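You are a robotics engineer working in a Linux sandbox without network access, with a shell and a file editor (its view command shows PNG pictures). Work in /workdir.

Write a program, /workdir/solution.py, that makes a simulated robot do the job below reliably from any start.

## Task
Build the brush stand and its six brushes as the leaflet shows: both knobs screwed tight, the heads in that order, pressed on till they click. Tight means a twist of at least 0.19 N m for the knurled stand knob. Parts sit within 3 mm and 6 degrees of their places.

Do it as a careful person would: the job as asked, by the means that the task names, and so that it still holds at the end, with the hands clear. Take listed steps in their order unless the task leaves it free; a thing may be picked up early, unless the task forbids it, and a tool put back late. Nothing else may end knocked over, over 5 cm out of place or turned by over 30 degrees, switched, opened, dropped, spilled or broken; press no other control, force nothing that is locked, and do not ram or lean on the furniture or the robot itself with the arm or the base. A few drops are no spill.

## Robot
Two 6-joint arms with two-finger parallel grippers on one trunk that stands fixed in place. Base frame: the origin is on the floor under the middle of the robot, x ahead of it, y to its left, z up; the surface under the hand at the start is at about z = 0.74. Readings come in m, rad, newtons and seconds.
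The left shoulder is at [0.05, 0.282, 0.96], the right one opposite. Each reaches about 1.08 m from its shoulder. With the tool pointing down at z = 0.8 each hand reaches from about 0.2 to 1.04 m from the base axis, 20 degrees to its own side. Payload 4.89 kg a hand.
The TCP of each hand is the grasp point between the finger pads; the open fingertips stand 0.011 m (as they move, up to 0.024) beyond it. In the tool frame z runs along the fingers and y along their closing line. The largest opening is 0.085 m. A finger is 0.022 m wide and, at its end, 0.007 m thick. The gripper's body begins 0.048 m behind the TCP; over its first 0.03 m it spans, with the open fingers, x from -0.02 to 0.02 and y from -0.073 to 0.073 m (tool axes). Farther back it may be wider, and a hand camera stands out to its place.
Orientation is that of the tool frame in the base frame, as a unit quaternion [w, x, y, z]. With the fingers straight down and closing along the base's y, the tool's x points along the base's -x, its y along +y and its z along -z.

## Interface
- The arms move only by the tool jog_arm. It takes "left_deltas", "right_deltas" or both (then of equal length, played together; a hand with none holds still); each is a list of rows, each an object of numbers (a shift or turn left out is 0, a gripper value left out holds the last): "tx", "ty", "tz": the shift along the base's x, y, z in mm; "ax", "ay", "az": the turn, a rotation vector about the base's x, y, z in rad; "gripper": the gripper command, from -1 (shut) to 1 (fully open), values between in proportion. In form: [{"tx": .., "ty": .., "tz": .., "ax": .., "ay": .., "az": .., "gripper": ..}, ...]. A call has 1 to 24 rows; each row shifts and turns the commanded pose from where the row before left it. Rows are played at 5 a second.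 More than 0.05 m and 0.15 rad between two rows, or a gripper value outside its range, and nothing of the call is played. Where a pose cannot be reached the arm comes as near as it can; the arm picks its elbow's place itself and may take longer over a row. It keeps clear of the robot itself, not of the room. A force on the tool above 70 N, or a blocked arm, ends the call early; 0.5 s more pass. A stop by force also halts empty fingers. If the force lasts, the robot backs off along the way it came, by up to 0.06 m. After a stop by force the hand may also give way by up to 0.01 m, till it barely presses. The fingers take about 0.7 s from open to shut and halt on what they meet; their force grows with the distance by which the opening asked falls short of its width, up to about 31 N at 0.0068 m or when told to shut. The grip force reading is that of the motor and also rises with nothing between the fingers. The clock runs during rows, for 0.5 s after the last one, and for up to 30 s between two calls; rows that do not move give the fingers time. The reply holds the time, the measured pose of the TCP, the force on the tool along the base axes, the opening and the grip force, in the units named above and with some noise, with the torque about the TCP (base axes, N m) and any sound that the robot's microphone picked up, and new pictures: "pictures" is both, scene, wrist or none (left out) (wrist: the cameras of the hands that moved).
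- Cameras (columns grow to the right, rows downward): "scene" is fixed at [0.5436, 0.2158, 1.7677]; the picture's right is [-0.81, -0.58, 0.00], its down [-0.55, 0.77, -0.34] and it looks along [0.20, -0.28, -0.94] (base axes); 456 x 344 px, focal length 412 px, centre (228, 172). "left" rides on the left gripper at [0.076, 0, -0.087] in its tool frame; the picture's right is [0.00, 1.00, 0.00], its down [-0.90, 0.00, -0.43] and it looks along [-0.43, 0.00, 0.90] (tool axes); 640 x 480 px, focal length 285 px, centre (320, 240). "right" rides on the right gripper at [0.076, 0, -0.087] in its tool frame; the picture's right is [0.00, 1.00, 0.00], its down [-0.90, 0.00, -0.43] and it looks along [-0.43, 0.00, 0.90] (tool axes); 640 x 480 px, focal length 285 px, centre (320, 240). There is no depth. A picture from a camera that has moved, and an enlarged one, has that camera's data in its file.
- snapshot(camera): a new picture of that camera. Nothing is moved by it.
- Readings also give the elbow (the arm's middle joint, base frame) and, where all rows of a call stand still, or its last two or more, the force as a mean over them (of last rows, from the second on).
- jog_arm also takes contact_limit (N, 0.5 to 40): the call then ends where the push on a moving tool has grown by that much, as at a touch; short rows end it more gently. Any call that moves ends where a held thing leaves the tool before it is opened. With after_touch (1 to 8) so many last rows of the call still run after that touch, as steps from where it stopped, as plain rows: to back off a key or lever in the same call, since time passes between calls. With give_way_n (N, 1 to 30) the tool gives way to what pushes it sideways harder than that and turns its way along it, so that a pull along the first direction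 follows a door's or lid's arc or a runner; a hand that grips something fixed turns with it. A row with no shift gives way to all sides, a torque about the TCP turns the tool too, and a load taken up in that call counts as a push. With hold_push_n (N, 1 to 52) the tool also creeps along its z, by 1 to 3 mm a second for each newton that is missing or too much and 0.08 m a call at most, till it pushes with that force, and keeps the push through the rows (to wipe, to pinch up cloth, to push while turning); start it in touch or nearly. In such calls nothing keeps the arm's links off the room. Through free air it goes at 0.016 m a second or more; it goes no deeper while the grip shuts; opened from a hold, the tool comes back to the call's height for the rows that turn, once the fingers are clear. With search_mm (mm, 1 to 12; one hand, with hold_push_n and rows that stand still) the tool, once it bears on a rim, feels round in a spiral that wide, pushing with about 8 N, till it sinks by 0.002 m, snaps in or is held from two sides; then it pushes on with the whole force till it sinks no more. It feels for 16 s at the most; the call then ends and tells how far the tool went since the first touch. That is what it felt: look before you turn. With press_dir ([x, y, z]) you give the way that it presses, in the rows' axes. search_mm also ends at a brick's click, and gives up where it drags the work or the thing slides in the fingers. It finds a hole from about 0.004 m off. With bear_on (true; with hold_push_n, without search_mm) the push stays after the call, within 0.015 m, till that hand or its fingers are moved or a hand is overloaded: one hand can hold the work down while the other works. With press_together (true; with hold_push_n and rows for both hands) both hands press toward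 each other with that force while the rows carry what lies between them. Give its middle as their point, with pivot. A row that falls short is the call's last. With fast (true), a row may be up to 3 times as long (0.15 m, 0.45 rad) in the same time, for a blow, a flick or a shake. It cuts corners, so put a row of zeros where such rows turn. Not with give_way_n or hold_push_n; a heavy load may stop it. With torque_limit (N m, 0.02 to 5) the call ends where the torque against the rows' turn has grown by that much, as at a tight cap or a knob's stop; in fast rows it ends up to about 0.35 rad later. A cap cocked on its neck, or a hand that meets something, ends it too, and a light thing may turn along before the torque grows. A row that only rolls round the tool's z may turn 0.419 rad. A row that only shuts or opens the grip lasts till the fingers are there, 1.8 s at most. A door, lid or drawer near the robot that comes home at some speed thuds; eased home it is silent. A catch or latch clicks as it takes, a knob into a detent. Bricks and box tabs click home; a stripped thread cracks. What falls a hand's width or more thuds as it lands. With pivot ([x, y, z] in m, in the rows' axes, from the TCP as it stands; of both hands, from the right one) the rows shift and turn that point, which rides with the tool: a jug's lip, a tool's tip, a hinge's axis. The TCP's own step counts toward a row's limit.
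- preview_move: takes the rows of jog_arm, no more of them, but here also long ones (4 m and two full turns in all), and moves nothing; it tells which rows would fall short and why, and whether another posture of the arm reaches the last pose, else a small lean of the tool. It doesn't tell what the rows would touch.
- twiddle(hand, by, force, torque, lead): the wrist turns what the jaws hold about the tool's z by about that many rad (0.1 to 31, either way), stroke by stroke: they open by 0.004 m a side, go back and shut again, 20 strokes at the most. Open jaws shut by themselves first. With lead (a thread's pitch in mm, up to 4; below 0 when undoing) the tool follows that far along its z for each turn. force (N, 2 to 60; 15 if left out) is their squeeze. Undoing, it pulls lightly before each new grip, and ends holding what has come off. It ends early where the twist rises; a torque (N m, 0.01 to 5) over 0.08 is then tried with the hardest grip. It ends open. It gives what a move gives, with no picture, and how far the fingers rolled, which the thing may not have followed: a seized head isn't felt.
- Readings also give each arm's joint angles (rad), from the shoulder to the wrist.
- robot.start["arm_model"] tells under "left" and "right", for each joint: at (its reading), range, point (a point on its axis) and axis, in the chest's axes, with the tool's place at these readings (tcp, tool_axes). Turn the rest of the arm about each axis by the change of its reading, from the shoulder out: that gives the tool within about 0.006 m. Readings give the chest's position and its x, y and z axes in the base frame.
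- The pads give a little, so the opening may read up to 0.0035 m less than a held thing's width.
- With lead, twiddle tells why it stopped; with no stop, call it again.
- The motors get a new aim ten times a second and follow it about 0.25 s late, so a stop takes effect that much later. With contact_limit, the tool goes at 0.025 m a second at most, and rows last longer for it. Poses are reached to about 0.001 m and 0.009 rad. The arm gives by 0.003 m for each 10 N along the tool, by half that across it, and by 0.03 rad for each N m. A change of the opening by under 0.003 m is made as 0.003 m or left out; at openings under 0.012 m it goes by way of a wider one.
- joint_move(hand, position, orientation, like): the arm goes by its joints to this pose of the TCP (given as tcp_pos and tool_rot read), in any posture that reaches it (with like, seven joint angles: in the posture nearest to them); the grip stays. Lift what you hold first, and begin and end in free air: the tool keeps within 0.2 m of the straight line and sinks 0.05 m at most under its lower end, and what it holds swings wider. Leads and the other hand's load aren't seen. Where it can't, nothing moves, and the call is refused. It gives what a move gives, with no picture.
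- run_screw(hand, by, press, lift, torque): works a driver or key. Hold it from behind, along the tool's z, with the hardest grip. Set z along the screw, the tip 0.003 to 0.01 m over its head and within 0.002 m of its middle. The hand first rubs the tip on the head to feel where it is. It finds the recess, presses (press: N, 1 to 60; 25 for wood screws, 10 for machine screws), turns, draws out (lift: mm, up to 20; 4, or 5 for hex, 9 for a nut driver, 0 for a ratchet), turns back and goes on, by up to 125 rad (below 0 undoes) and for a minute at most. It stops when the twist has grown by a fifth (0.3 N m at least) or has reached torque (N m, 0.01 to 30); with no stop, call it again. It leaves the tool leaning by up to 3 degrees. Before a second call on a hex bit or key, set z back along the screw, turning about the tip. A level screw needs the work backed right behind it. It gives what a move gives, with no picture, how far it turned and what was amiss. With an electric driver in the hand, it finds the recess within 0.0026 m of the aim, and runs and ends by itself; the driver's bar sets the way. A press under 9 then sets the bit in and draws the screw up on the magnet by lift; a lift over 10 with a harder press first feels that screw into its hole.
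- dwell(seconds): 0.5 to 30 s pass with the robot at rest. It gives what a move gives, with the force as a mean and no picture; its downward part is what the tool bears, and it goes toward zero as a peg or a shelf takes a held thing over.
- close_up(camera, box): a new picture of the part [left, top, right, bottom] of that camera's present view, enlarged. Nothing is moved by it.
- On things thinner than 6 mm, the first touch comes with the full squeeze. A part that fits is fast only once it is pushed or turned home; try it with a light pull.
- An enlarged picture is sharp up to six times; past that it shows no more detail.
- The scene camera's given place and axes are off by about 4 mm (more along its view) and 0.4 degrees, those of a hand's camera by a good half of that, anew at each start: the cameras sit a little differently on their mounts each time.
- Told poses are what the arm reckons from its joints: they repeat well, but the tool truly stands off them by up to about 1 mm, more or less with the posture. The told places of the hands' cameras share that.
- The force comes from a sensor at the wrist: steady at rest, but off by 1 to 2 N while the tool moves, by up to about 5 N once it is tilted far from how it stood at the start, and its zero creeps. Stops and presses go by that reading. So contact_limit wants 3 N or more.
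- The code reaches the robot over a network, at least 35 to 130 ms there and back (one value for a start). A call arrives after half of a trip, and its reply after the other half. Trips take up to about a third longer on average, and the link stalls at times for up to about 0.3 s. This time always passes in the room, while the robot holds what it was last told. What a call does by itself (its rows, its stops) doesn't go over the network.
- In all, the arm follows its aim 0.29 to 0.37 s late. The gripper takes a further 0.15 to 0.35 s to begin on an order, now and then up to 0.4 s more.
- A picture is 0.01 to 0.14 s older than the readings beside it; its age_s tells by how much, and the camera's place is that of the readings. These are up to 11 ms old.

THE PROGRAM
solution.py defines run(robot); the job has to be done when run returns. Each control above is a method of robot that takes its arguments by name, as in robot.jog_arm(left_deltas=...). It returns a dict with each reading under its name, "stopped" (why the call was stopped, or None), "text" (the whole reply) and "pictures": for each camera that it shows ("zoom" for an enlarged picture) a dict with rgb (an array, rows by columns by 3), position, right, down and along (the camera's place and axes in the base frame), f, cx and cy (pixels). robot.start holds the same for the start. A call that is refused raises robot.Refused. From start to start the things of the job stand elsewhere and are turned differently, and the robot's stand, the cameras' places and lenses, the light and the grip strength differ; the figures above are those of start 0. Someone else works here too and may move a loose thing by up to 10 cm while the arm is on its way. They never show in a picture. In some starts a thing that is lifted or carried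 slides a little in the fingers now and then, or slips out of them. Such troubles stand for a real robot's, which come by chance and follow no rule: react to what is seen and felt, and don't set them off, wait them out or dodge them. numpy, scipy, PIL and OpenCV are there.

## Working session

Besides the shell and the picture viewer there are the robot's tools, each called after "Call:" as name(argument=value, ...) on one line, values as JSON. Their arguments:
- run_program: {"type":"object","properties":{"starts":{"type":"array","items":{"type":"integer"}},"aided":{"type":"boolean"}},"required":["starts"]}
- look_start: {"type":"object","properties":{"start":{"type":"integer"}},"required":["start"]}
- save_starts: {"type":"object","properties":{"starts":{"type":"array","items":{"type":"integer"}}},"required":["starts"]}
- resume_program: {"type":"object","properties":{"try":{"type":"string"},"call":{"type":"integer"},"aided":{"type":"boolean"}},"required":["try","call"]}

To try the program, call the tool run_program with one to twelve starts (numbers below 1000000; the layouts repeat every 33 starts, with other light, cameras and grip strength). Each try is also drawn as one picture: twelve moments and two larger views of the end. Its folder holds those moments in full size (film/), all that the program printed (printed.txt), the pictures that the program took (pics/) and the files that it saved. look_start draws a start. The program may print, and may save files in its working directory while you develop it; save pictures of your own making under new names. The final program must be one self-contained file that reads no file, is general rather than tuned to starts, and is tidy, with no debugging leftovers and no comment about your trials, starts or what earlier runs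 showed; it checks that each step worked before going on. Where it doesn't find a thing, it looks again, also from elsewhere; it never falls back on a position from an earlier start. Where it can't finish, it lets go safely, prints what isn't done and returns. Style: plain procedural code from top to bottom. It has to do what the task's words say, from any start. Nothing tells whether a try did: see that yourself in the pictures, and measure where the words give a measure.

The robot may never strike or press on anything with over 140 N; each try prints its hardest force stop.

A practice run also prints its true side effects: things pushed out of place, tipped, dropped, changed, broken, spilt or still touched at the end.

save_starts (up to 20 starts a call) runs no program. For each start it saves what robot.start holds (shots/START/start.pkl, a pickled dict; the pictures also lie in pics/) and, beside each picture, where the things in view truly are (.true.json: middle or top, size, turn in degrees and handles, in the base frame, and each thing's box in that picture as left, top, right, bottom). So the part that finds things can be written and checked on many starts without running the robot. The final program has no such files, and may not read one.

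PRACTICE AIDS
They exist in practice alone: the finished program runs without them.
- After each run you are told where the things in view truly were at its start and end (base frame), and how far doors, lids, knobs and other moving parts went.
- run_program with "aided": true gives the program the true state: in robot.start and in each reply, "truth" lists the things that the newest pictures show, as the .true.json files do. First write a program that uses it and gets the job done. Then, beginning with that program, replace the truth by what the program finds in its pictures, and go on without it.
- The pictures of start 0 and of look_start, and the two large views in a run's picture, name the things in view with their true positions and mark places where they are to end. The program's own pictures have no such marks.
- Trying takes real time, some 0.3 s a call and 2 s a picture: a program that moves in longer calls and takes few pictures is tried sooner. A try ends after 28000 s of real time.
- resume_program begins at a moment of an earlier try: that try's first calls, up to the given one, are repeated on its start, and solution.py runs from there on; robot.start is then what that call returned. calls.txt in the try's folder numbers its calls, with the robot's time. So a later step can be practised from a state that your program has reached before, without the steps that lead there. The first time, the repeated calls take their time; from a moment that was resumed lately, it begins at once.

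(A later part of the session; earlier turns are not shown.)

```bash
cd /workdir; ls; wc -l src/*.py; cat tools/build.sh
```

```text
dev
pics
runs
shots
solution.py
src
start0
tools
v
  187 src/1_geo.py
  307 src/2_see.py
  266 src/3_move.py
  271 src/4_find.py
  220 src/5_plan.py
  323 src/6_handle.py
  210 src/7_build.py
 1784 total
#!/bin/bash
# build.sh [dev|final]   |  build.sh resume RUN CALL
cd /workdir
case "${1:-dev}" in
 final) cat src/[0-9]_*.py > solution.py;;
 dev) cat src/[0-9]_*.py dev/hooks.py $2 > solution.py;;
 resume) cat src/[0-9]_*.py dev/hooks.py $4 > solution.py; python3 - "$2" "$3" <<'P'
import sys,pickle,base64
f=open(f'/workdir/runs/{sys.argv[1]}/events.pk','rb')
while True:
    e=pickle.load(f)
    if e[0]=='state' and e[1]==int(sys.argv[2]): break
s=open('/workdir/solution.py').read().replace('#RESUME','RESUME = %r'%base64.b64encode(pickle.dumps(e[1:])))
open('/workdir/solution.py','w').write(s); print('resume at',e[1],e[3],e[4])
P
;;
esac
python3 -m pyflakes solution.py 2>/dev/null | head; python3 -c "import ast;ast.parse(open('/workdir/solution.py').read())"
```

```bash
cd /workdir; cat src/4_find.py
```

```text
# ---------------------------------------------------------------- Finding the stand and the parts

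def develop(picture):
    """Balances a picture's colours and places its camera by what is known of that hand now."""
    hand = picture["hand"]
    rgb = picture["raw"] / WHITE[hand]
    picture.update(rgb=rgb, hsv=cv2.cvtColor(cv2.GaussianBlur(rgb, (0, 0), 0.8), cv2.COLOR_RGB2HSV), maps={},
                   camera=inverse(STAND[hand]) @ picture["told"] @ MOUNT[hand],
                   screens=[(pose_of(CAMERA_PLACE, CAMERA_AXES) @ MOUNT[hand], gripper_boxes(picture["opening"])[:9])])
    return picture


def photograph(hand, spot=None, span=None):
    """A picture by the hand's camera: all of its view, or enlarged to a span of mm round a spot."""
    if spot is None:
        shot = call("snapshot", camera=hand)["pictures"][hand]
    else:
        point = moved(inverse(tool(hand) @ pose_of(CAMERA_PLACE, CAMERA_AXES) @ MOUNT[hand]), spot)
        size = np.array([640, 480]) * np.clip(span * 285 / max(point[2], 50) / 480, 1 / 6, 1)
        corner = np.clip(project({"f": 285, "centre": (320, 240)}, point) - size / 2, 0, (640, 480) - size)
        shot = call("close_up", camera=hand, box=[*map(float, corner), *map(float, corner + size)])["pictures"]["zoom"]
    axes = Rotation.from_matrix(np.column_stack([shot["right"], shot["down"], shot["along"]])).as_matrix()
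    return develop({"hand": hand, "opening": opening(hand), "holding": hand in HELD,
                    "f": shot["f"], "centre": np.array([shot["cx"], shot["cy"]]),
                    "told": pose_of(1000 * np.array(shot["position"]), axes), "raw": np.float32(shot["rgb"])})


def viewing(spot, heading, tilt, distance):
    """The tool pose from which the camera sees the spot at that distance, clear of the fingers."""
    axes = pointing(heading, tilt)
    sight = axes @ CAMERA_AXES @ unit(np.array([0, -0.1, 1]))
    return pose_of(np.subtract(spot, distance * sight + axes @ CAMERA_PLACE), axes)


def look_from(hand, spot, heading, tilt, distance):
    pose = drawn_in(hand, viewing(spot, heading, tilt, distance))
    room = headroom(body_points(hand, pose, 85), obstacles(PARTS), 15)
    travel(hand, drawn_in(hand, shifted(pose, max(20 - room, 0) * Z)), 85)


def base_in(picture):
    """Where the row of dark holes in the marble lies in a picture, and how well it shows."""
    xs, ys = np.arange(600, 1000.0), np.arange(-450, 450.0)
    cells = np.stack([*np.meshgrid(xs, ys, indexing="ij"), np.full((len(xs), len(ys)), 740 - TABLE)], axis=-1)
    points = moved(inverse(picture["told"]), cells)
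    seen = in_view(picture, points.reshape(-1, 3)).reshape(cells.shape[:2])
    grey = sample(picture["rgb"].mean(axis=2), project(picture, points)) * seen
    spot = cv2.blur(grey, (5, 5))
    around = np.sort([np.roll(spot, step, axis) for step in (-14, 14) for axis in (0, 1)], axis=0)[0]
    dark = np.clip((around - spot) / np.percentile(grey, 90), 0, 0.3)
    best = 0, None
    for yaw in range(-12, 13):
        holes = np.rint([turn(Z, yaw) @ (y * Y) for y in HANDLE_HOLES + POST_HOLES]).astype(int)
        score = np.mean([np.roll(dark, -hole[:2], (0, 1)) for hole in holes], axis=0) / 0.3
        if score.max() > best[0]:
            best = score.max(), pose_of(cells[np.unravel_index(score.argmax(), score.shape)], turn(Z, yaw))
    return best


def find_base():
    """Looks for the base from above, notes where the racked parts belong beside it, and tells which hand saw it."""
    for (x, y), hand in itertools.product(((700, 80), (760, 200), (660, -20)), sorted(set(EYES.values()))):
        make_room(hand)
        follow(hand, course(hand, tool(hand), pose_of((x, SIDE[hand] * y, 1040), pointing(0, 0))))
        score, pose = base_in(photograph(hand))
        if score > 0.6:
            STAND.update(left=pose, right=pose)
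            PARTS[:] = [{"kind": kind, "pose": pose_of(place), "score": 1, "built": False} for kind, place in RACKED]
            return hand
    raise Setback("the marble base was not found")


def calibrate(hand):
    """Measures, from the base's holes seen from several sides, where the stand is and how the camera sits."""
    side, pictures = SIDE[hand], []
    make_room(hand)
    for x, y, heading, tilt in CALIBRATION_VIEWS:
        look_from(hand, (x, side * y, 0), side * heading, tilt, 200)
        pictures.append(photograph(hand, (x, side * y, 0), 200))
    marble = np.array([(x, y, 0) for x in (-28, -16, 16, 28) for y in range(-140, 140, 5)])
    shades = []
    for picture in pictures:
        points = moved(inverse(picture["camera"]), marble)
        shades.append(sample(picture["raw"], project(picture, points))[in_view(picture, points)])
    WHITE[hand] = np.percentile(np.vstack(shades), 70, axis=0).astype(np.float32)
    pictures = [develop(picture) for picture in pictures]

    def stand(x):
        return STAND[hand] @ motion([*x[6:9], 0, 0, x[9]])

    x = fit_edges("base", pictures, lambda x, picture: inverse(picture["told"] @ motion(x)) @ stand(x),
                  [2.5, 2.5, 4, 0.005, 0.005, 0.005, 5, 5, 3, 0.02], 9, np.zeros(10))
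    STAND[hand], MOUNT[hand] = stand(x), motion(x)
    return np.median([contrast(develop(picture), "base", np.eye(4))[0] for picture in pictures]) > 0.3


def loose(*kinds):
    return [part for part in PARTS if not part["built"] and (part["kind"] in kinds or not kinds)]


def built(kind):
    return [part for part in PARTS if part["built"] and part["kind"] == kind]


def others(*parts):
    return [known for known in PARTS if not any(known is part for part in parts)]


def forget(*parts):
    PARTS[:] = others(*parts)


def place_of(part):
    return middle(part["kind"], part["pose"])


def apart(part, another):
    return np.linalg.norm(place_of(part) - place_of(another))


def closest(part, another):
    """The least distance between two parts' axes."""
    ours, theirs = (moved(one["pose"], beads(one["kind"])[0]) for one in (part, another))
    return np.linalg.norm(ours[:, None] - theirs, axis=2).min()


def centre(part):
    return moved(part["pose"], SHAPES[part["kind"]]["corners"][:, 2].max() / 2 * Z)


def picture_of(hand, part):
    return photograph(hand, centre(part), SHAPES[part["kind"]]["size"] + 50)


def plain(part):
    """Whether a part shows well enough to be believed. On the stand there is little to mistake it for."""
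    needed = {"knob": 0.7, "handle": 0.65, "rail": 0.35}.get(part["kind"], 0.5)
    on_stand = "pose" in part and np.all(abs(centre(part) - (0, 0, 80)) < (6, 165, 70))
    return part["score"] > (min(needed, 0.42) if on_stand else needed)


def accounted_for(picture, place):
    """Whether the line of sight to a place passes through a part that is well known."""
    eye = picture["camera"][:3, 3]
    for part in PARTS:
        middles, radii = beads(part["kind"])
        misses = np.linalg.norm(np.cross(moved(part["pose"], middles) - eye, unit(place - eye)), axis=1)
        if part["score"] > 0.8 and part["kind"] != "rail" and np.any(misses < radii + 2):
            return True
    return False


def scan(hand, kinds):
    """Notes the parts of these kinds, all of one first colour, that the camera sees from where it is."""
    shape, wide = SHAPES[kinds[0]], photograph(hand)
    for place in patches(wide, shape["colours"][0]):
        if not accounted_for(wide, place):
            picture = photograph(hand, place, max(135, 1.6 * shape["size"]))
            place = min(patches(picture, shape["colours"][0]) or [place], key=lambda near: np.linalg.norm(near - place))
            part = max((recognise(picture, kind, place) for kind in kinds), key=lambda part: part["score"])
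            if plain(part):
                same = [known for known in PARTS if apart(part, known) < 14 or known["kind"] == part["kind"]
                        and (apart(part, known) < 22 or part["kind"] in HEADS + ["rail"])]
                if all(part["score"] > known["score"] and not known["built"] for known in same):
                    forget(*same)
                    PARTS.append(part | {"built": False})


def survey(hand, kinds, enough, swing=0):
    """Looks over the hand's side of the work area, until enough is found."""
    side, looking = SIDE[hand], EYES[hand]
    for x, y, heading, tilt in SURVEY_VIEWS:
        if not enough():
            heading, tilt = (heading, tilt) if looking == hand else (45, 25)
            make_room(looking)
            look_from(looking, (x, side * y, MAT), side * heading + swing, tilt, 350)
            scan(looking, kinds)


def nearer_hand(spot):
    return "left" if moved(STAND["left"], spot)[1] > 0 else "right"


def search(kind, last_seen):
    """Looks for a part round where it was last seen, then all over the work area, twice. After a search in vain, the
    next one looks from other sides."""
    kinds = HEADS + ["knob"] if SHAPES[kind]["colours"][0] == "gold" else [kind]
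    hand, known, swing = nearer_hand(last_seen), len(loose(kind)), -35 * ROBOT["vain searches"]

    def found():
        return len(loose(kind)) > known or ROBOT["vain searches"] > 2

    for heading in (0, 70, -70):
        if not found():
            make_room(EYES[hand])
            look_from(EYES[hand], (*last_seen[:2], MAT), heading + swing, 5, 320)
            scan(EYES[hand], kinds)
    for more, looking in itertools.product((0, 50), (hand, other(hand))):
        survey(looking, kinds, found, swing + more)
    ROBOT["vain searches"] = 0 if loose(kind) else ROBOT["vain searches"] + 1
    if not loose(kind):
        raise Setback(f"no {kind} was found")


def viewpoints(hand, part):
    """The two tool poses, well apart, from which the hand's camera best sees a part."""
    spot, all_boxes, in_the_way = centre(part), obstacles(PARTS), obstacles(others(part))
    marks, views = moved(part["pose"], beads(part["kind"])[0][::2]), []
    stands = [*itertools.product((-10, 10, 30), (190, 250, 320)), (30, 420), (42, 420)]
    for heading, (tilt, distance) in itertools.product(range(-150, 151, 30), stands):
        pose = viewing(spot, heading, tilt, distance)
        if reach(hand, pose) > 5 and headroom(body_points(hand, pose, 85), all_boxes, 12) > 20:
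            eye = moved(pose, CAMERA_PLACE)
            hidden = np.mean([headroom(np.linspace(mark, eye, 30)[1:], in_the_way, 2) < 0 for mark in marks])
            ray = unit(spot - eye)
            along = abs(ray @ part["pose"][:3, 2])
            slant = max(0.6 - along, 0) if part["kind"] in ("knob", "rail") else max(along - 0.7, 0)
            views.append((6 * hidden + 6 * slant + distance / 120 + abs(heading) / 150, ray, pose))
    pairs = [(a[0] + b[0] + 12 * max(a[1] @ b[1] - 0.75, 0), a[2], b[2]) for a, b in itertools.combinations(views, 2)]
    if not pairs:
        raise Setback(f"the {hand} hand cannot get a look at the {part['kind']}")
    return sorted(min(pairs, key=lambda pair: pair[0])[1:], key=lambda pose: np.linalg.norm(pose[:3] - tool(hand)[:3]))


def levelled(kind, pose):
    """The pose of a round part or a lying post, with its y level. A knob that all but stands on the ground is taken
    to stand straight, and a part that seems a little sunk into the ground to lie on it."""
    along = pose[:3, 2]
    if kind == "rail" or kind == "post" and along[2] > 0.7:
        return pose
    spot, axes = middle(kind, pose), leaning(heading_of(along), np.degrees(np.arccos(np.clip(along[2], -1, 1))))
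    sunk = ground(spot) - moved(resting(kind, spot, axes), SHAPES[kind]["pieces"][0][1])[:, 2].min()
    if kind == "knob" and abs(along[2]) > 0.99:
        axes = leaning(0, 180 * (along[2] < 0))
        if abs(spot[2] - 9 - ground(spot)) < 2:
            spot[2] = ground(spot) + 9
    elif kind != "handle" and 0 < sunk < 2.5:
        spot[2] += sunk
    return resting(kind, spot, axes)


def inspect(hand, part):
    """Measures a part for a hand, and its loose neighbours, from two sides; tells whether it is there."""
    kind, looking, pictures = part["kind"], EYES[hand], []
    make_room(looking)
    for pose in viewpoints(looking, part):
        travel(looking, pose, 85)
        pictures.append(picture_of(looking, part))
    for near in loose("knob", *HEADS):
        if near is not part and apart(near, part) < 60:
            pose, score = refine(near["kind"], near["pose"], pictures, LYING_SPREAD, span=14)
            if score > 0.75:
                near["pose"] = levelled(near["kind"], pose)
    if part["built"] or kind == "rail" or kind in ("post", "handle") and part["pose"][2, 2] > 0.9:
        fits = [refine(kind, part["pose"], pictures, [2, 2, 2, 0.02, 0.02, 0.03])]
    else:
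        guesses = [part] + [recognise(picture, kind, place_of(part)) for picture in pictures]
        fits = [refine(kind, guess["pose"], pictures, LYING_SPREAD, span=14) for guess in guesses if "pose" in guess]
    pose, part["score"] = by_steel_end(kind, *max(fits, key=lambda fit: fit[1]), pictures)
    if kind == "knob" and not part["built"] and sum(hole_on_top(picture, pose) for picture in pictures) > 0:
        pose = end_for_end(kind, pose)
    # No two parts are in one place: a built one there was mistaken for this one, a loose one is this one noted twice.
    twins = [known for known in others(part) if apart(known, part | {"pose": pose}) < 12]
    if not part["built"] and any(known["built"] for known in twins):
        part["score"] = 0
    if plain(part):
        part.update(pose=levelled(kind, pose), measured=hand)
        forget(*[known for known in twins if not known["built"]])
    return plain(part)
```

```bash
cd /workdir; cat src/7_build.py
```

```text
# ---------------------------------------------------------------- Building

def steps():
    """The leaflet's steps as (kind, place). The handles go in from the end that is farthest from their rack."""
    jobs = [("post", y, HOLE_FLOOR) for y in POST_HOLES] + [("rail", 0, RAIL_SEAT)]
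    jobs += [("knob", y, RAIL_TOP) for y in POST_HOLES[::-1]] + [("handle", y, HOLE_FLOOR) for y in HANDLE_HOLES[::-1]]
    jobs += [(kind, y, HEAD_SEAT) for kind, y in zip(HEADS, HANDLE_HOLES)]
    return [(kind, pose_of((0, y, z))) for kind, y, z in jobs]


def in_place(part, target, high=2, aside=2.8, lean=4):
    off = part["pose"][:3, 3] - target[:3, 3]
    return np.hypot(*off[:2]) < aside and -2 < off[2] < high and part["pose"][2, 2] > np.cos(np.radians(lean))


def seated(part):
    """Whether a knob sits on a stud or a head on its spigot. Lifting it could bring the rest along."""
    return any(kind == part["kind"] and in_place(part, target, 9, 5, 20 if kind in HEADS else 8)
               for kind, target in steps() if kind in HEADS + ["knob"])


def nip(way, torque):
    """Gives the knob a short stroke with the full grip; tells whether the twist rose to that torque."""
    hand, start = way["hand"], tool(way["hand"])
    set_jaws(hand, 0)
    rose = play(hand, [row(hand, rotation=-0.1 * Z)] * 6, torque_limit=torque)["stopped"]
    set_jaws(hand, way["held"] + 10)
    follow(hand, [start])
    return bool(rose)


def screw_tight(way):
    """Runs the held knob down its thread and tightens it; tells whether the twist rose as it should."""
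    hand, slid = way["hand"], way["grip"][2, 3] - fingertip(way["held"]) - 5
    if slid > 3:
        set_jaws(hand, way["held"] + 10)
        slide(hand, -slid * Z)
    for _ in range(6):
        reason = call("twiddle", hand=hand, by=31, torque=TIGHT, lead=THREAD_PITCH)["stopped"] or ""
        if "nothing" in reason:
            return False
        if nip(way, TIGHT_ENOUGH) or "rose to the torque" in reason:
            nip(way, TIGHTEST)
            return True
    return False


def bear_down(hand, depth):
    """Presses in short steps until a click is heard, the push is firm or the tool has sunk that deep."""
    lowest = tool(hand)[2, 3] - depth
    for _ in range(16):
        if not ROBOT["clicked"] and downward_push(hand) < 32 and tool(hand)[2, 3] > lowest:
            slide(hand, -2 * Z)


def click_on(way):
    """Presses the held head down until it clicks, taking a new grip if the fingers slide on it."""
    hand, start = way["hand"], tool(way["hand"])
    for attempt in range(2):
        if attempt and not ROBOT["clicked"]:
            set_jaws(hand, way["held"] + 10)
            follow(hand, [start])
            set_jaws(hand, 0)
        bear_down(hand, held_pose(way)[2, 3] - HEAD_SEAT + 3)
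    return ROBOT["clicked"]


def press_home(hand, part):
    """Presses a head that sits straight on its spigot, but would not click, from above with the shut fingers."""
    top = moved(part["pose"], SHAPES[part["kind"]]["size"] * Z)
    make_room(hand)
    travel(hand, pose_of(top + (fingertip(0) + 12) * Z, pointing(0, 0)), 0)
    if feel(hand, -22 * Z, 4, 2):
        bear_down(hand, 8)
    follow(hand, [shifted(tool(hand), 30 * Z)])


def square_up(hand, part):
    """Squares a head that sits askew on its spigot: the fingers grip its ferrule, turn it upright and press."""
    held, swing = SHAPES[part["kind"]]["width"], np.clip(1.3 * np.degrees(part["pose"][0, 2]), -12, 12)
    pivot = pose_of(moved(part["pose"], 6 * Z))
    axes = pointing(0, 58 + swing / 2)
    grip = pose_of((8 - fingertip(held)) * axes[:, 2] - 4 * Z, axes)
    askew = pivot @ pose_of(axes=turn(Y, swing)) @ grip
    make_room(hand)
    travel(hand, shifted(askew, -40 * askew[:3, 2]), held + 12)
    follow(hand, [askew])
    set_jaws(hand, 0)
    follow(hand, [pivot @ grip])
    slide(hand, -6 * Z)
    bear_down(hand, 6)
    ease(hand)
    set_jaws(hand, held + 10)
    follow(hand, [shifted(pivot @ grip, -40 * axes[:, 2])])


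def sighted(hand, kind, target):
    """The target, moved to where the hand's camera finds the studs or the spigot that take the part."""
    holders = [part for part in built("handle" if kind in HEADS else "post")
               if kind == "rail" or abs(part["pose"][1, 3] - target[1, 3]) < 10]
    if kind == "knob":
        holders = [{"kind": "stud", "pose": target, "built": True, "score": 1}]
    if kind in ("post", "handle") or not all([inspect(hand, holder) for holder in holders]):
        return target
    tops = np.array([moved(holder["pose"], SHAPES[holder["kind"]]["size"] * Z) for holder in holders])
    swing = np.degrees(np.arctan2(tops[-1, 0] - tops[0, 0], tops[0, 1] - tops[-1, 1])) if kind == "rail" else 0
    return pose_of((*tops.mean(axis=0)[:2], target[2, 3]), turn(Z, swing))


def put_on(part, way, target):
    """Brings a part to its place, makes it fast and lets go of it. One that already sits there is only made fast."""
    kind = part["kind"]
    if seated(part):
        grasp(part, way)
    else:
        seat = sighted(way["hand"], kind, target)
        take(part, way)
        lower_in(way, as_held(way, seat), *FITS[kind])
    try:
        part["built"] = screw_tight(way) if kind == "knob" else click_on(way) if kind in HEADS else True
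    finally:
        let_go(way, target[2, 3])


def fit(kind, target):
    """One attempt at fitting a part of that kind; tells whether it is in its place."""
    spot, hand = target[:3, 3], nearer_hand(target[:3, 3])
    there = [part for part in built(kind) if np.linalg.norm(part["pose"][:3, 3] - spot) < 20]
    if not there and not loose(kind):
        search(kind, spot)
    part = min(there or loose(kind), key=lambda part: np.linalg.norm((place_of(part) - spot) * (3, 1, 0) + 300 * X)
               - 999 * in_place(part, target, 12) + 500 * part.get("blocked", 0))
    if not plain(part) or not there and in_place(part, target, 15, 12, 20):
        measure(hand, part)
    if kind in HEADS and seated(part):
        (press_home if in_place(part, target, 9, 5, 4) and not ROBOT["clicked"] else square_up)(hand, part)
        part["built"] = ROBOT["clicked"]
    elif kind != "knob" and in_place(part, target):
        part["built"] = True
    elif not there:
        ROBOT["clicked"] = False
        way = prepare(part, lambda hands: plan_fitting(part, target, hands))
        if not way and (seated(part) or not get_at(part)):
            part.update(measured=None, blocked=part.get("blocked", 0) + 1)
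            raise Setback(f"the {kind} cannot be got at")
        if not way:
            return False
        hand = way["hand"]
        put_on(part, way, target)
    if not ((inspect(hand, part) or inspect(other(hand), part)) and part["built"] and in_place(part, target)):
        part.update(built=False, measured=None)
        raise Setback(f"the {kind} does not sit as it should")
    return True


def at_risk(part):
    """Whether a part could roll off the table, or the growing stand would put it out of the hands' reach."""
    x, y, _ = centre(part)
    near_edge = moved(part["pose"], beads(part["kind"])[0])[:, 0].min() < TABLE_EDGE + 15
    stand = [{"kind": kind, "pose": pose} for kind, pose in steps()
             if part["kind"] in HEADS or kind in ("post", "rail")]
    return near_edge or x > 0 and abs(y) < 190 or not can_be_taken(part, stand)


def clear_ahead():
    """Moves one of the parts that are at risk to a free place; tells whether no more can be done."""
    for part in filter(at_risk, loose("knob", *HEADS)):
        measure(nearer_hand(place_of(part)), part)
        if at_risk(part) and get_at(part):
            return False
    return True


def get_to_know():
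    """Finds the stand and the loose parts. A hand whose camera is dazzled is guided by the other's."""
    for hand in SIDE:
        if np.median(photograph(hand)["raw"]) > 250:
            EYES[hand] = other(hand)
    first = find_base()
    for hand in (first, other(first)):
        STAND[hand] = STAND[first]
        if EYES[hand] == hand and not (calibrate(hand) or calibrate(hand)):
            raise Setback(f"the {hand} camera cannot make out the base")
        survey(hand, HEADS + ["knob"], lambda: False)
    return True


def stand_clear():
    for hand in SIDE:
        park(hand)
    return True


def run(robot):
    """Finds everything, then takes the leaflet's steps in turn; each is checked before the next begins."""
    ROBOT.update(controls=robot, reply=robot.start)
    left_to_do = steps()
    ready = persist(2, get_to_know)
    while ready and left_to_do:
        kind, target = left_to_do[0]
        if kind in ("post", "handle") and not built(kind):
            persist(8, clear_ahead)
        ready = persist(16, fit, kind, target)
        if ready:
            left_to_do.pop(0)
    persist(5, stand_clear)
    if left_to_do:
        print("Stopped. Not done: " + ", ".join(kind for kind, _ in left_to_do))
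```

```bash
cd /workdir; cat src/6_handle.py
```

```text
# ---------------------------------------------------------------- Taking and setting down

def measure(hand, part):
    """Has the hand measure a loose part; one that is no longer there is looked for."""
    if part.get("measured") != hand and not inspect(hand, part):
        forget(part)
        search(part["kind"], place_of(part))
        raise Setback(f"the {part['kind']} was not where it had been")


def prepare(part, plan):
    """The way to take a part that plan(hands) finds, once the hand that takes it has measured it; None if none."""
    way = plan(SIDE)
    first = way["hand"] if way else nearer_hand(place_of(part))
    for hand in (first, other(first)):
        if hand == first or plan([hand]):
            measure(hand, part)
            way = plan([hand])
            if way:
                return way
    return None


def held_pose(way):
    return tool(way["hand"]) @ way["grip"]


def check_hold(way):
    if not -6 < opening(way["hand"]) - way["held"] < 4:
        raise Setback(f"the {way['hand']} hand does not hold the {way['part']['kind']}")


def doubt(part, trouble):
    """Gives up the attempt over what a picture suggests, unless the same doubt has twice come to nothing."""
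    part["doubts"] = part.get("doubts", []) + [trouble]
    if part["doubts"].count(trouble) <= 2:
        raise Setback(f"the {part['kind']} {trouble}")


def last_look(hand, part):
    """Sees, from just above, whether a part still lies as it was measured."""
    pose, score = refine(part["kind"], part["pose"], [picture_of(hand, part)], [1.5, 1.5, 0.05, 0.002, 0.002, 0.03])
    drift = np.linalg.norm(pose[:3, 3] - part["pose"][:3, 3])
    if score < min(0.55 * part["score"], 0.35) or drift > 4:
        doubt(part, "seems to have moved")
    elif drift > 1.2 and part["kind"] in HEADS + ["knob"]:
        part["pose"] = pose


def grasp(part, way):
    """Closes the fingers on a part."""
    hand, kind, part["measured"] = way["hand"], part["kind"], None
    make_room(hand)
    travel(hand, shifted(part["pose"] @ inverse(way["grip"]), 45 * Z), way["width"])
    if EYES[hand] == hand:
        last_look(hand, part)
    goal = part["pose"] @ inverse(way["grip"])
    follow(hand, [shifted(goal, 45 * Z)])
    if feel(hand, goal[:3, 3] - tool(hand)[:3, 3]):
        if tool(hand)[2, 3] > goal[2, 3] + 2.5:
            raise Setback(f"the fingers met something on their way to the {kind}")
        slide(hand, Z)
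    set_jaws(hand, 0)
    # The pads centre and square the part, but leave it as it lay within their own plane.
    landing = inverse(tool(hand)) @ goal
    way.update(part=part, grip=motion([landing[0, 3], 0, landing[2, 3], 0, landing[0, 2], 0]) @ way["grip"])
    check_hold(way)
    forget(part)
    HELD[hand] = way


def between_pads(hand, spot):
    """A frame at a spot with its y along the hand's closing line and its x level: a held part slips in its x and z."""
    closing = tool(hand)[:3, 1]
    ahead = unit(np.cross(closing, Z))
    return pose_of(spot, np.column_stack([ahead, closing, np.cross(ahead, closing)]))


def note_slip(way, pose):
    """Notes that the held part is seen at a pose; the pads still hold it midway between them."""
    grip = inverse(tool(way["hand"])) @ pose
    way["grip"] = shifted(grip, (way["grip"] - grip)[1, 3] * Y)


def look_at_grip(way):
    """Sees whether the part has slid down in the fingers, or the rail swung, and notes how it sits now. Tells whether
    it seems to sit as before."""
    hand, kind, before = way["hand"], way["part"]["kind"], held_pose(way)
    check_hold(way)
    if EYES[hand] != hand:
        return True
    picture = picture_of(hand, {"kind": kind, "pose": before})
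    slip = max(np.arange(-3, 20.0),
               key=lambda slip: contrast(picture, kind, shifted(before, -slip * Z))[0] - 0.002 * abs(slip))
    pivot = between_pads(hand, moved(tool(hand), fingertip(way["held"]) * Z))
    spread = [0.05, 0.3, 1.5, 0.002, 0.02 if kind == "rail" else 0.001, 0.002]
    pose, score = refine(kind, shifted(before, -slip * Z), [picture], spread, pivot, 3.5)
    rise = (moved(pose, SHAPES[kind]["corners"]) - moved(before, SHAPES[kind]["corners"]))[:, 2]
    changed = rise.min() < -1.8 or rise.max() > 5
    if score < 0.25 and kind not in ("post", "handle"):
        doubt(way["part"], "does not seem to sit well in the fingers")
    if score >= 0.25 and changed:
        note_slip(way, pose)
    return score >= 0.25 and not changed


def look_from_side(way):
    """Lifts an upright part above its neighbours for the other hand's camera, which sees how it has slid and swung."""
    hand, kind, looking = way["hand"], way["part"]["kind"], other(way["hand"])
    level = max(moved(part["pose"], SHAPES[part["kind"]]["corners"])[:, 2].max() for part in PARTS) - 15
    follow(hand, [drawn_in(hand, shifted(tool(hand), max(level - held_pose(way)[2, 3], 15) * Z))])
    pose, across = held_pose(way), tool(hand)[:3, 1] * SIDE[hand] * np.sign(tool(hand)[1, 1])
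    spot = middle(kind, pose)
    # Seen aslant, a brush has no others behind it, but a post has its foot behind the knuckle.
    look_from(looking, spot, heading_of(across) + (5 if kind == "post" else 25) * SIDE[looking], 30, 290)
    picture = photograph(looking, spot, SHAPES[kind]["size"] + 70) | {"holding": True}
    picture["screens"].append((inverse(tool(hand)) @ picture["camera"], gripper_boxes(way["held"]) + [[-1.5], [1.5]]))
    park(looking)
    check_hold(way)
    # A handle's foot does not show against the rail, so its height is left to the holding hand's camera.
    drop = 0.1 if kind == "handle" and EYES[hand] == hand else 8

    def fitted(guess, span):
        spread = [8, 0.1, drop, 0.002, span / 100, 0.002]
        return refine(kind, guess, [picture], spread, between_pads(hand, middle(kind, guess)), span)

    near, far = fitted(pose, 6), fitted(fitted(pose, 20)[0], 6)
    pose, score = far if far[1] > near[1] + 0.12 else near
    if score < 0.4:
        doubt(way["part"], "cannot be made out in the fingers")
    else:
        note_slip(way, pose)


def take(part, way):
    grasp(part, way)
    follow(way["hand"], [shifted(tool(way["hand"]), 45 * Z)])
    look_at_grip(way)


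def carry(way, pose):
    """Brings the held part to a pose in free air."""
    kind = way["part"]["kind"]
    middles, radii = beads(kind)
    load = np.vstack([middles + side * radii[:, None] for side in (X, -X, Y, -Y)])
    make_room(way["hand"])
    travel(way["hand"], pose @ inverse(way["grip"]), load=moved(way["grip"], load))
    check_hold(way)


def aim(way, pose):
    """Brings the held part to a pose as exactly as the arm can. A swing of the wrist lets it land anew."""
    hand = way["hand"]
    follow(hand, [pose @ inverse(way["grip"])])
    for _ in range(6):
        if way["part"]["kind"] != "rail" or abs(held_pose(way)[:3, 1] @ pose[:3, 0]) < 0.002:
            break
        goal = pose @ inverse(way["grip"])
        follow(hand, [pose_of(goal[:3, 3], turn(Z, 2.5) @ goal[:3, :3]), goal])
    miss = (pose[:3, 3] - held_pose(way)[:3, 3]) * (1, 1, 0)
    if np.linalg.norm(miss) > 0.5:
        slide(hand, miss)


def hops(pitch):
    """Level offsets in widening rings, with the middle again before each ring."""
    rings = [(0, 2), (1, 6), (0, 1), (1.9, 10)]
    return [radius * pitch * turn(Z, 360 * k / count) @ X for radius, count in rings for k in range(count)]


def as_held(way, target):
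    """The target's like pose that suits the way in which the part is held."""
    placed = placing(way["part"]["kind"], way, target, obstacles(PARTS))
    if not placed:
        raise Setback(f"the {way['part']['kind']} cannot be brought to its place as it is held")
    return placed[0]


def lower_in(way, pose, entry, caught):
    """Lowers the held part toward a pose, into or onto what takes it. That begins at the entry's height, and the part
    is in once it is lower than caught. Where it meets a rim, it is lifted a little, looked at and tried beside."""
    hand, kind, level, rim = way["hand"], way["part"]["kind"], entry + 8, entry
    seen_from_side = kind not in ("rail", "knob") and EYES[other(hand)] != hand
    carry(way, shifted(pose, (entry + 20 - pose[2, 3]) * Z))
    for hop in hops(1.1 if kind == "rail" else 1.5):
        through_rail = kind == "handle" and level < entry - 25
        if not through_rail and (not look_at_grip(way) or not hop.any()) and seen_from_side:
            look_from_side(way)
            pose, level = as_held(way, pose), entry + 8
            aim(way, shifted(pose, (entry + 16 - pose[2, 3]) * Z))
        trial = shifted(pose, hop + (level - pose[2, 3]) * Z)
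        if through_rail:
            # Its foot is swung about the rail's hole.
            trial = trial @ motion([0, 0, 0, *np.cross(hop, Z) @ pose[:3, :3] / (RAIL_TOP - 4 - level)])
        aim(way, trial)
        feel(hand, (pose[2, 3] - 3 - level) * Z, 5, 3 if kind == "handle" else 2)
        press(hand, 6 if kind in ("rail", "knob") else 10)
        check_hold(way)
        reached = held_pose(way)[2, 3]
        if reached < caught + rim - entry or kind in HEADS and ROBOT["clicked"]:
            return
        if kind in HEADS + ["knob"]:
            # It sinks so little that a slide in the fingers would hide that, so the rim is taken as it is felt.
            rim = max(rim, reached)
        level = reached + 6
        slide(hand, 9 * Z)
    raise Setback(f"the {kind} did not go in")


def ease(hand):
    """Takes back a downward push, by about as much as the arm has given way to it."""
    if downward_push(hand) > 2:
        slide(hand, min(0.4 * downward_push(hand), 9) * Z)


def let_go(way, height=None):
    """Opens the fingers, draws them back and notes where the part is left: at that height, if it is known."""
    hand, part, pose = way["hand"], way["part"], held_pose(way)
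    if height is not None:
        pose[2, 3] = height
    part.update(pose=levelled(part["kind"], pose), measured=None)
    del HELD[hand]
    PARTS.append(part)
    if part["kind"] != "knob":
        ease(hand)
    set_jaws(hand, way["held"] + 10)
    back = -tool(hand)[:3, 2] if pose[2, 2] > 0.9 else Z
    follow(hand, [shifted(tool(hand), 40 * back)])


def set_down(way, pose):
    """Puts the held part down at a pose: on the ground, or in a rack."""
    rim = headroom(pose[None, :3, 3], obstacles([]), 0)
    if rim < -5:
        lower_in(way, pose, pose[2, 3] - rim, pose[2, 3] + 5)
    else:
        carry(way, shifted(pose, 20 * Z))
        feel(way["hand"], -22 * Z, 4, 2)
    let_go(way)


def put_aside(way):
    """Puts down a part that could not be fitted: a loose one on a free place if there is one, else where it was.
    If that fails twice, it is lowered onto whatever is under it."""
    part, way["failures"] = way["part"], way.get("failures", 0) + 1
    if way["failures"] > 2:
        feel(way["hand"], (TABLE - tool(way["hand"])[2, 3]) * Z, 4)
        let_go(way)
    else:
        places = [setting_down(part, way, places) for places in rests(part) if part["kind"] in HEADS + ["knob"]]
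        set_down(way, next((place for place in places if place is not None), part["pose"]))


def push(part, hand, pose, shift):
    """Pushes a part along the ground with the shut fingers."""
    make_room(hand)
    travel(hand, shifted(pose, 45 * Z), 0)
    part["measured"] = None
    if not feel(hand, pose[:3, 3] - tool(hand)[:3, 3]):
        feel(hand, shift + 6 * unit(shift), 7)
        part["pose"] = shifted(part["pose"], (tool(hand)[:3, 3] - pose[:3, 3] - 6 * unit(shift)) * (1, 1, 0))
        slide(hand, -4 * unit(shift))
    follow(hand, [shifted(tool(hand), 45 * Z)])


def shift(part):
    """Moves a part to a free place if a hand can take it, and tells whether it did."""
    way = prepare(part, lambda hands: plan_shifting(part, hands))
    if way:
        take(part, way)
        set_down(way, way["place"])
    return bool(way)


def get_at(part):
    """Does one thing toward having a part where a hand can take it as it should: shifts it, or a neighbour that is
    in the way, or else pushes one of them. Tells whether there was anything to do."""
    near = sorted((known for known in loose("knob", *HEADS) if known is not part and closest(known, part) < 65),
                  key=lambda known: closest(known, part))
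    if shift(part):
        return True
    if can_be_taken(part, others(part, *near)) and any(shift(neighbour) for neighbour in near):
        return True
    for candidate in [part] + near:
        plan = not can_be_taken(candidate, others(candidate)) and plan_pushing(candidate)
        if plan:
            push(candidate, *plan)
            return True
    return any(shift(neighbour) for neighbour in near)


def recover():
    """Brings both hands back to free air, empty. A part that has left the fingers is looked for."""
    for hand in SIDE:
        way = HELD.get(hand)
        if way and opening(hand) > 6:
            feel(hand, max(FITS[way["part"]["kind"]][0] + 10 - held_pose(way)[2, 3], 10) * Z, 15)
        if way and opening(hand) > 6:
            put_aside(way)
        elif way:
            del HELD[hand]
            PARTS.append(way["part"] | {"pose": held_pose(way), "measured": None})
            measure(hand, PARTS[-1])
        elif tool(hand)[2, 3] < 130:
            set_jaws(hand, opening(hand) + 6)
            feel(hand, 45 * Z, 10)
    ROBOT["upset"] = False


def persist(attempts, step, *arguments):
    """Repeats a step until it tells that it is done; tells whether it did."""
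    for _ in range(attempts):
        try:
            if ROBOT["upset"]:
                recover()
            if step(*arguments):
                return True
        except (Setback, ValueError, cv2.error) as setback:
            ROBOT["upset"] = True
            print(f"Setback: {setback}")
    return False
```

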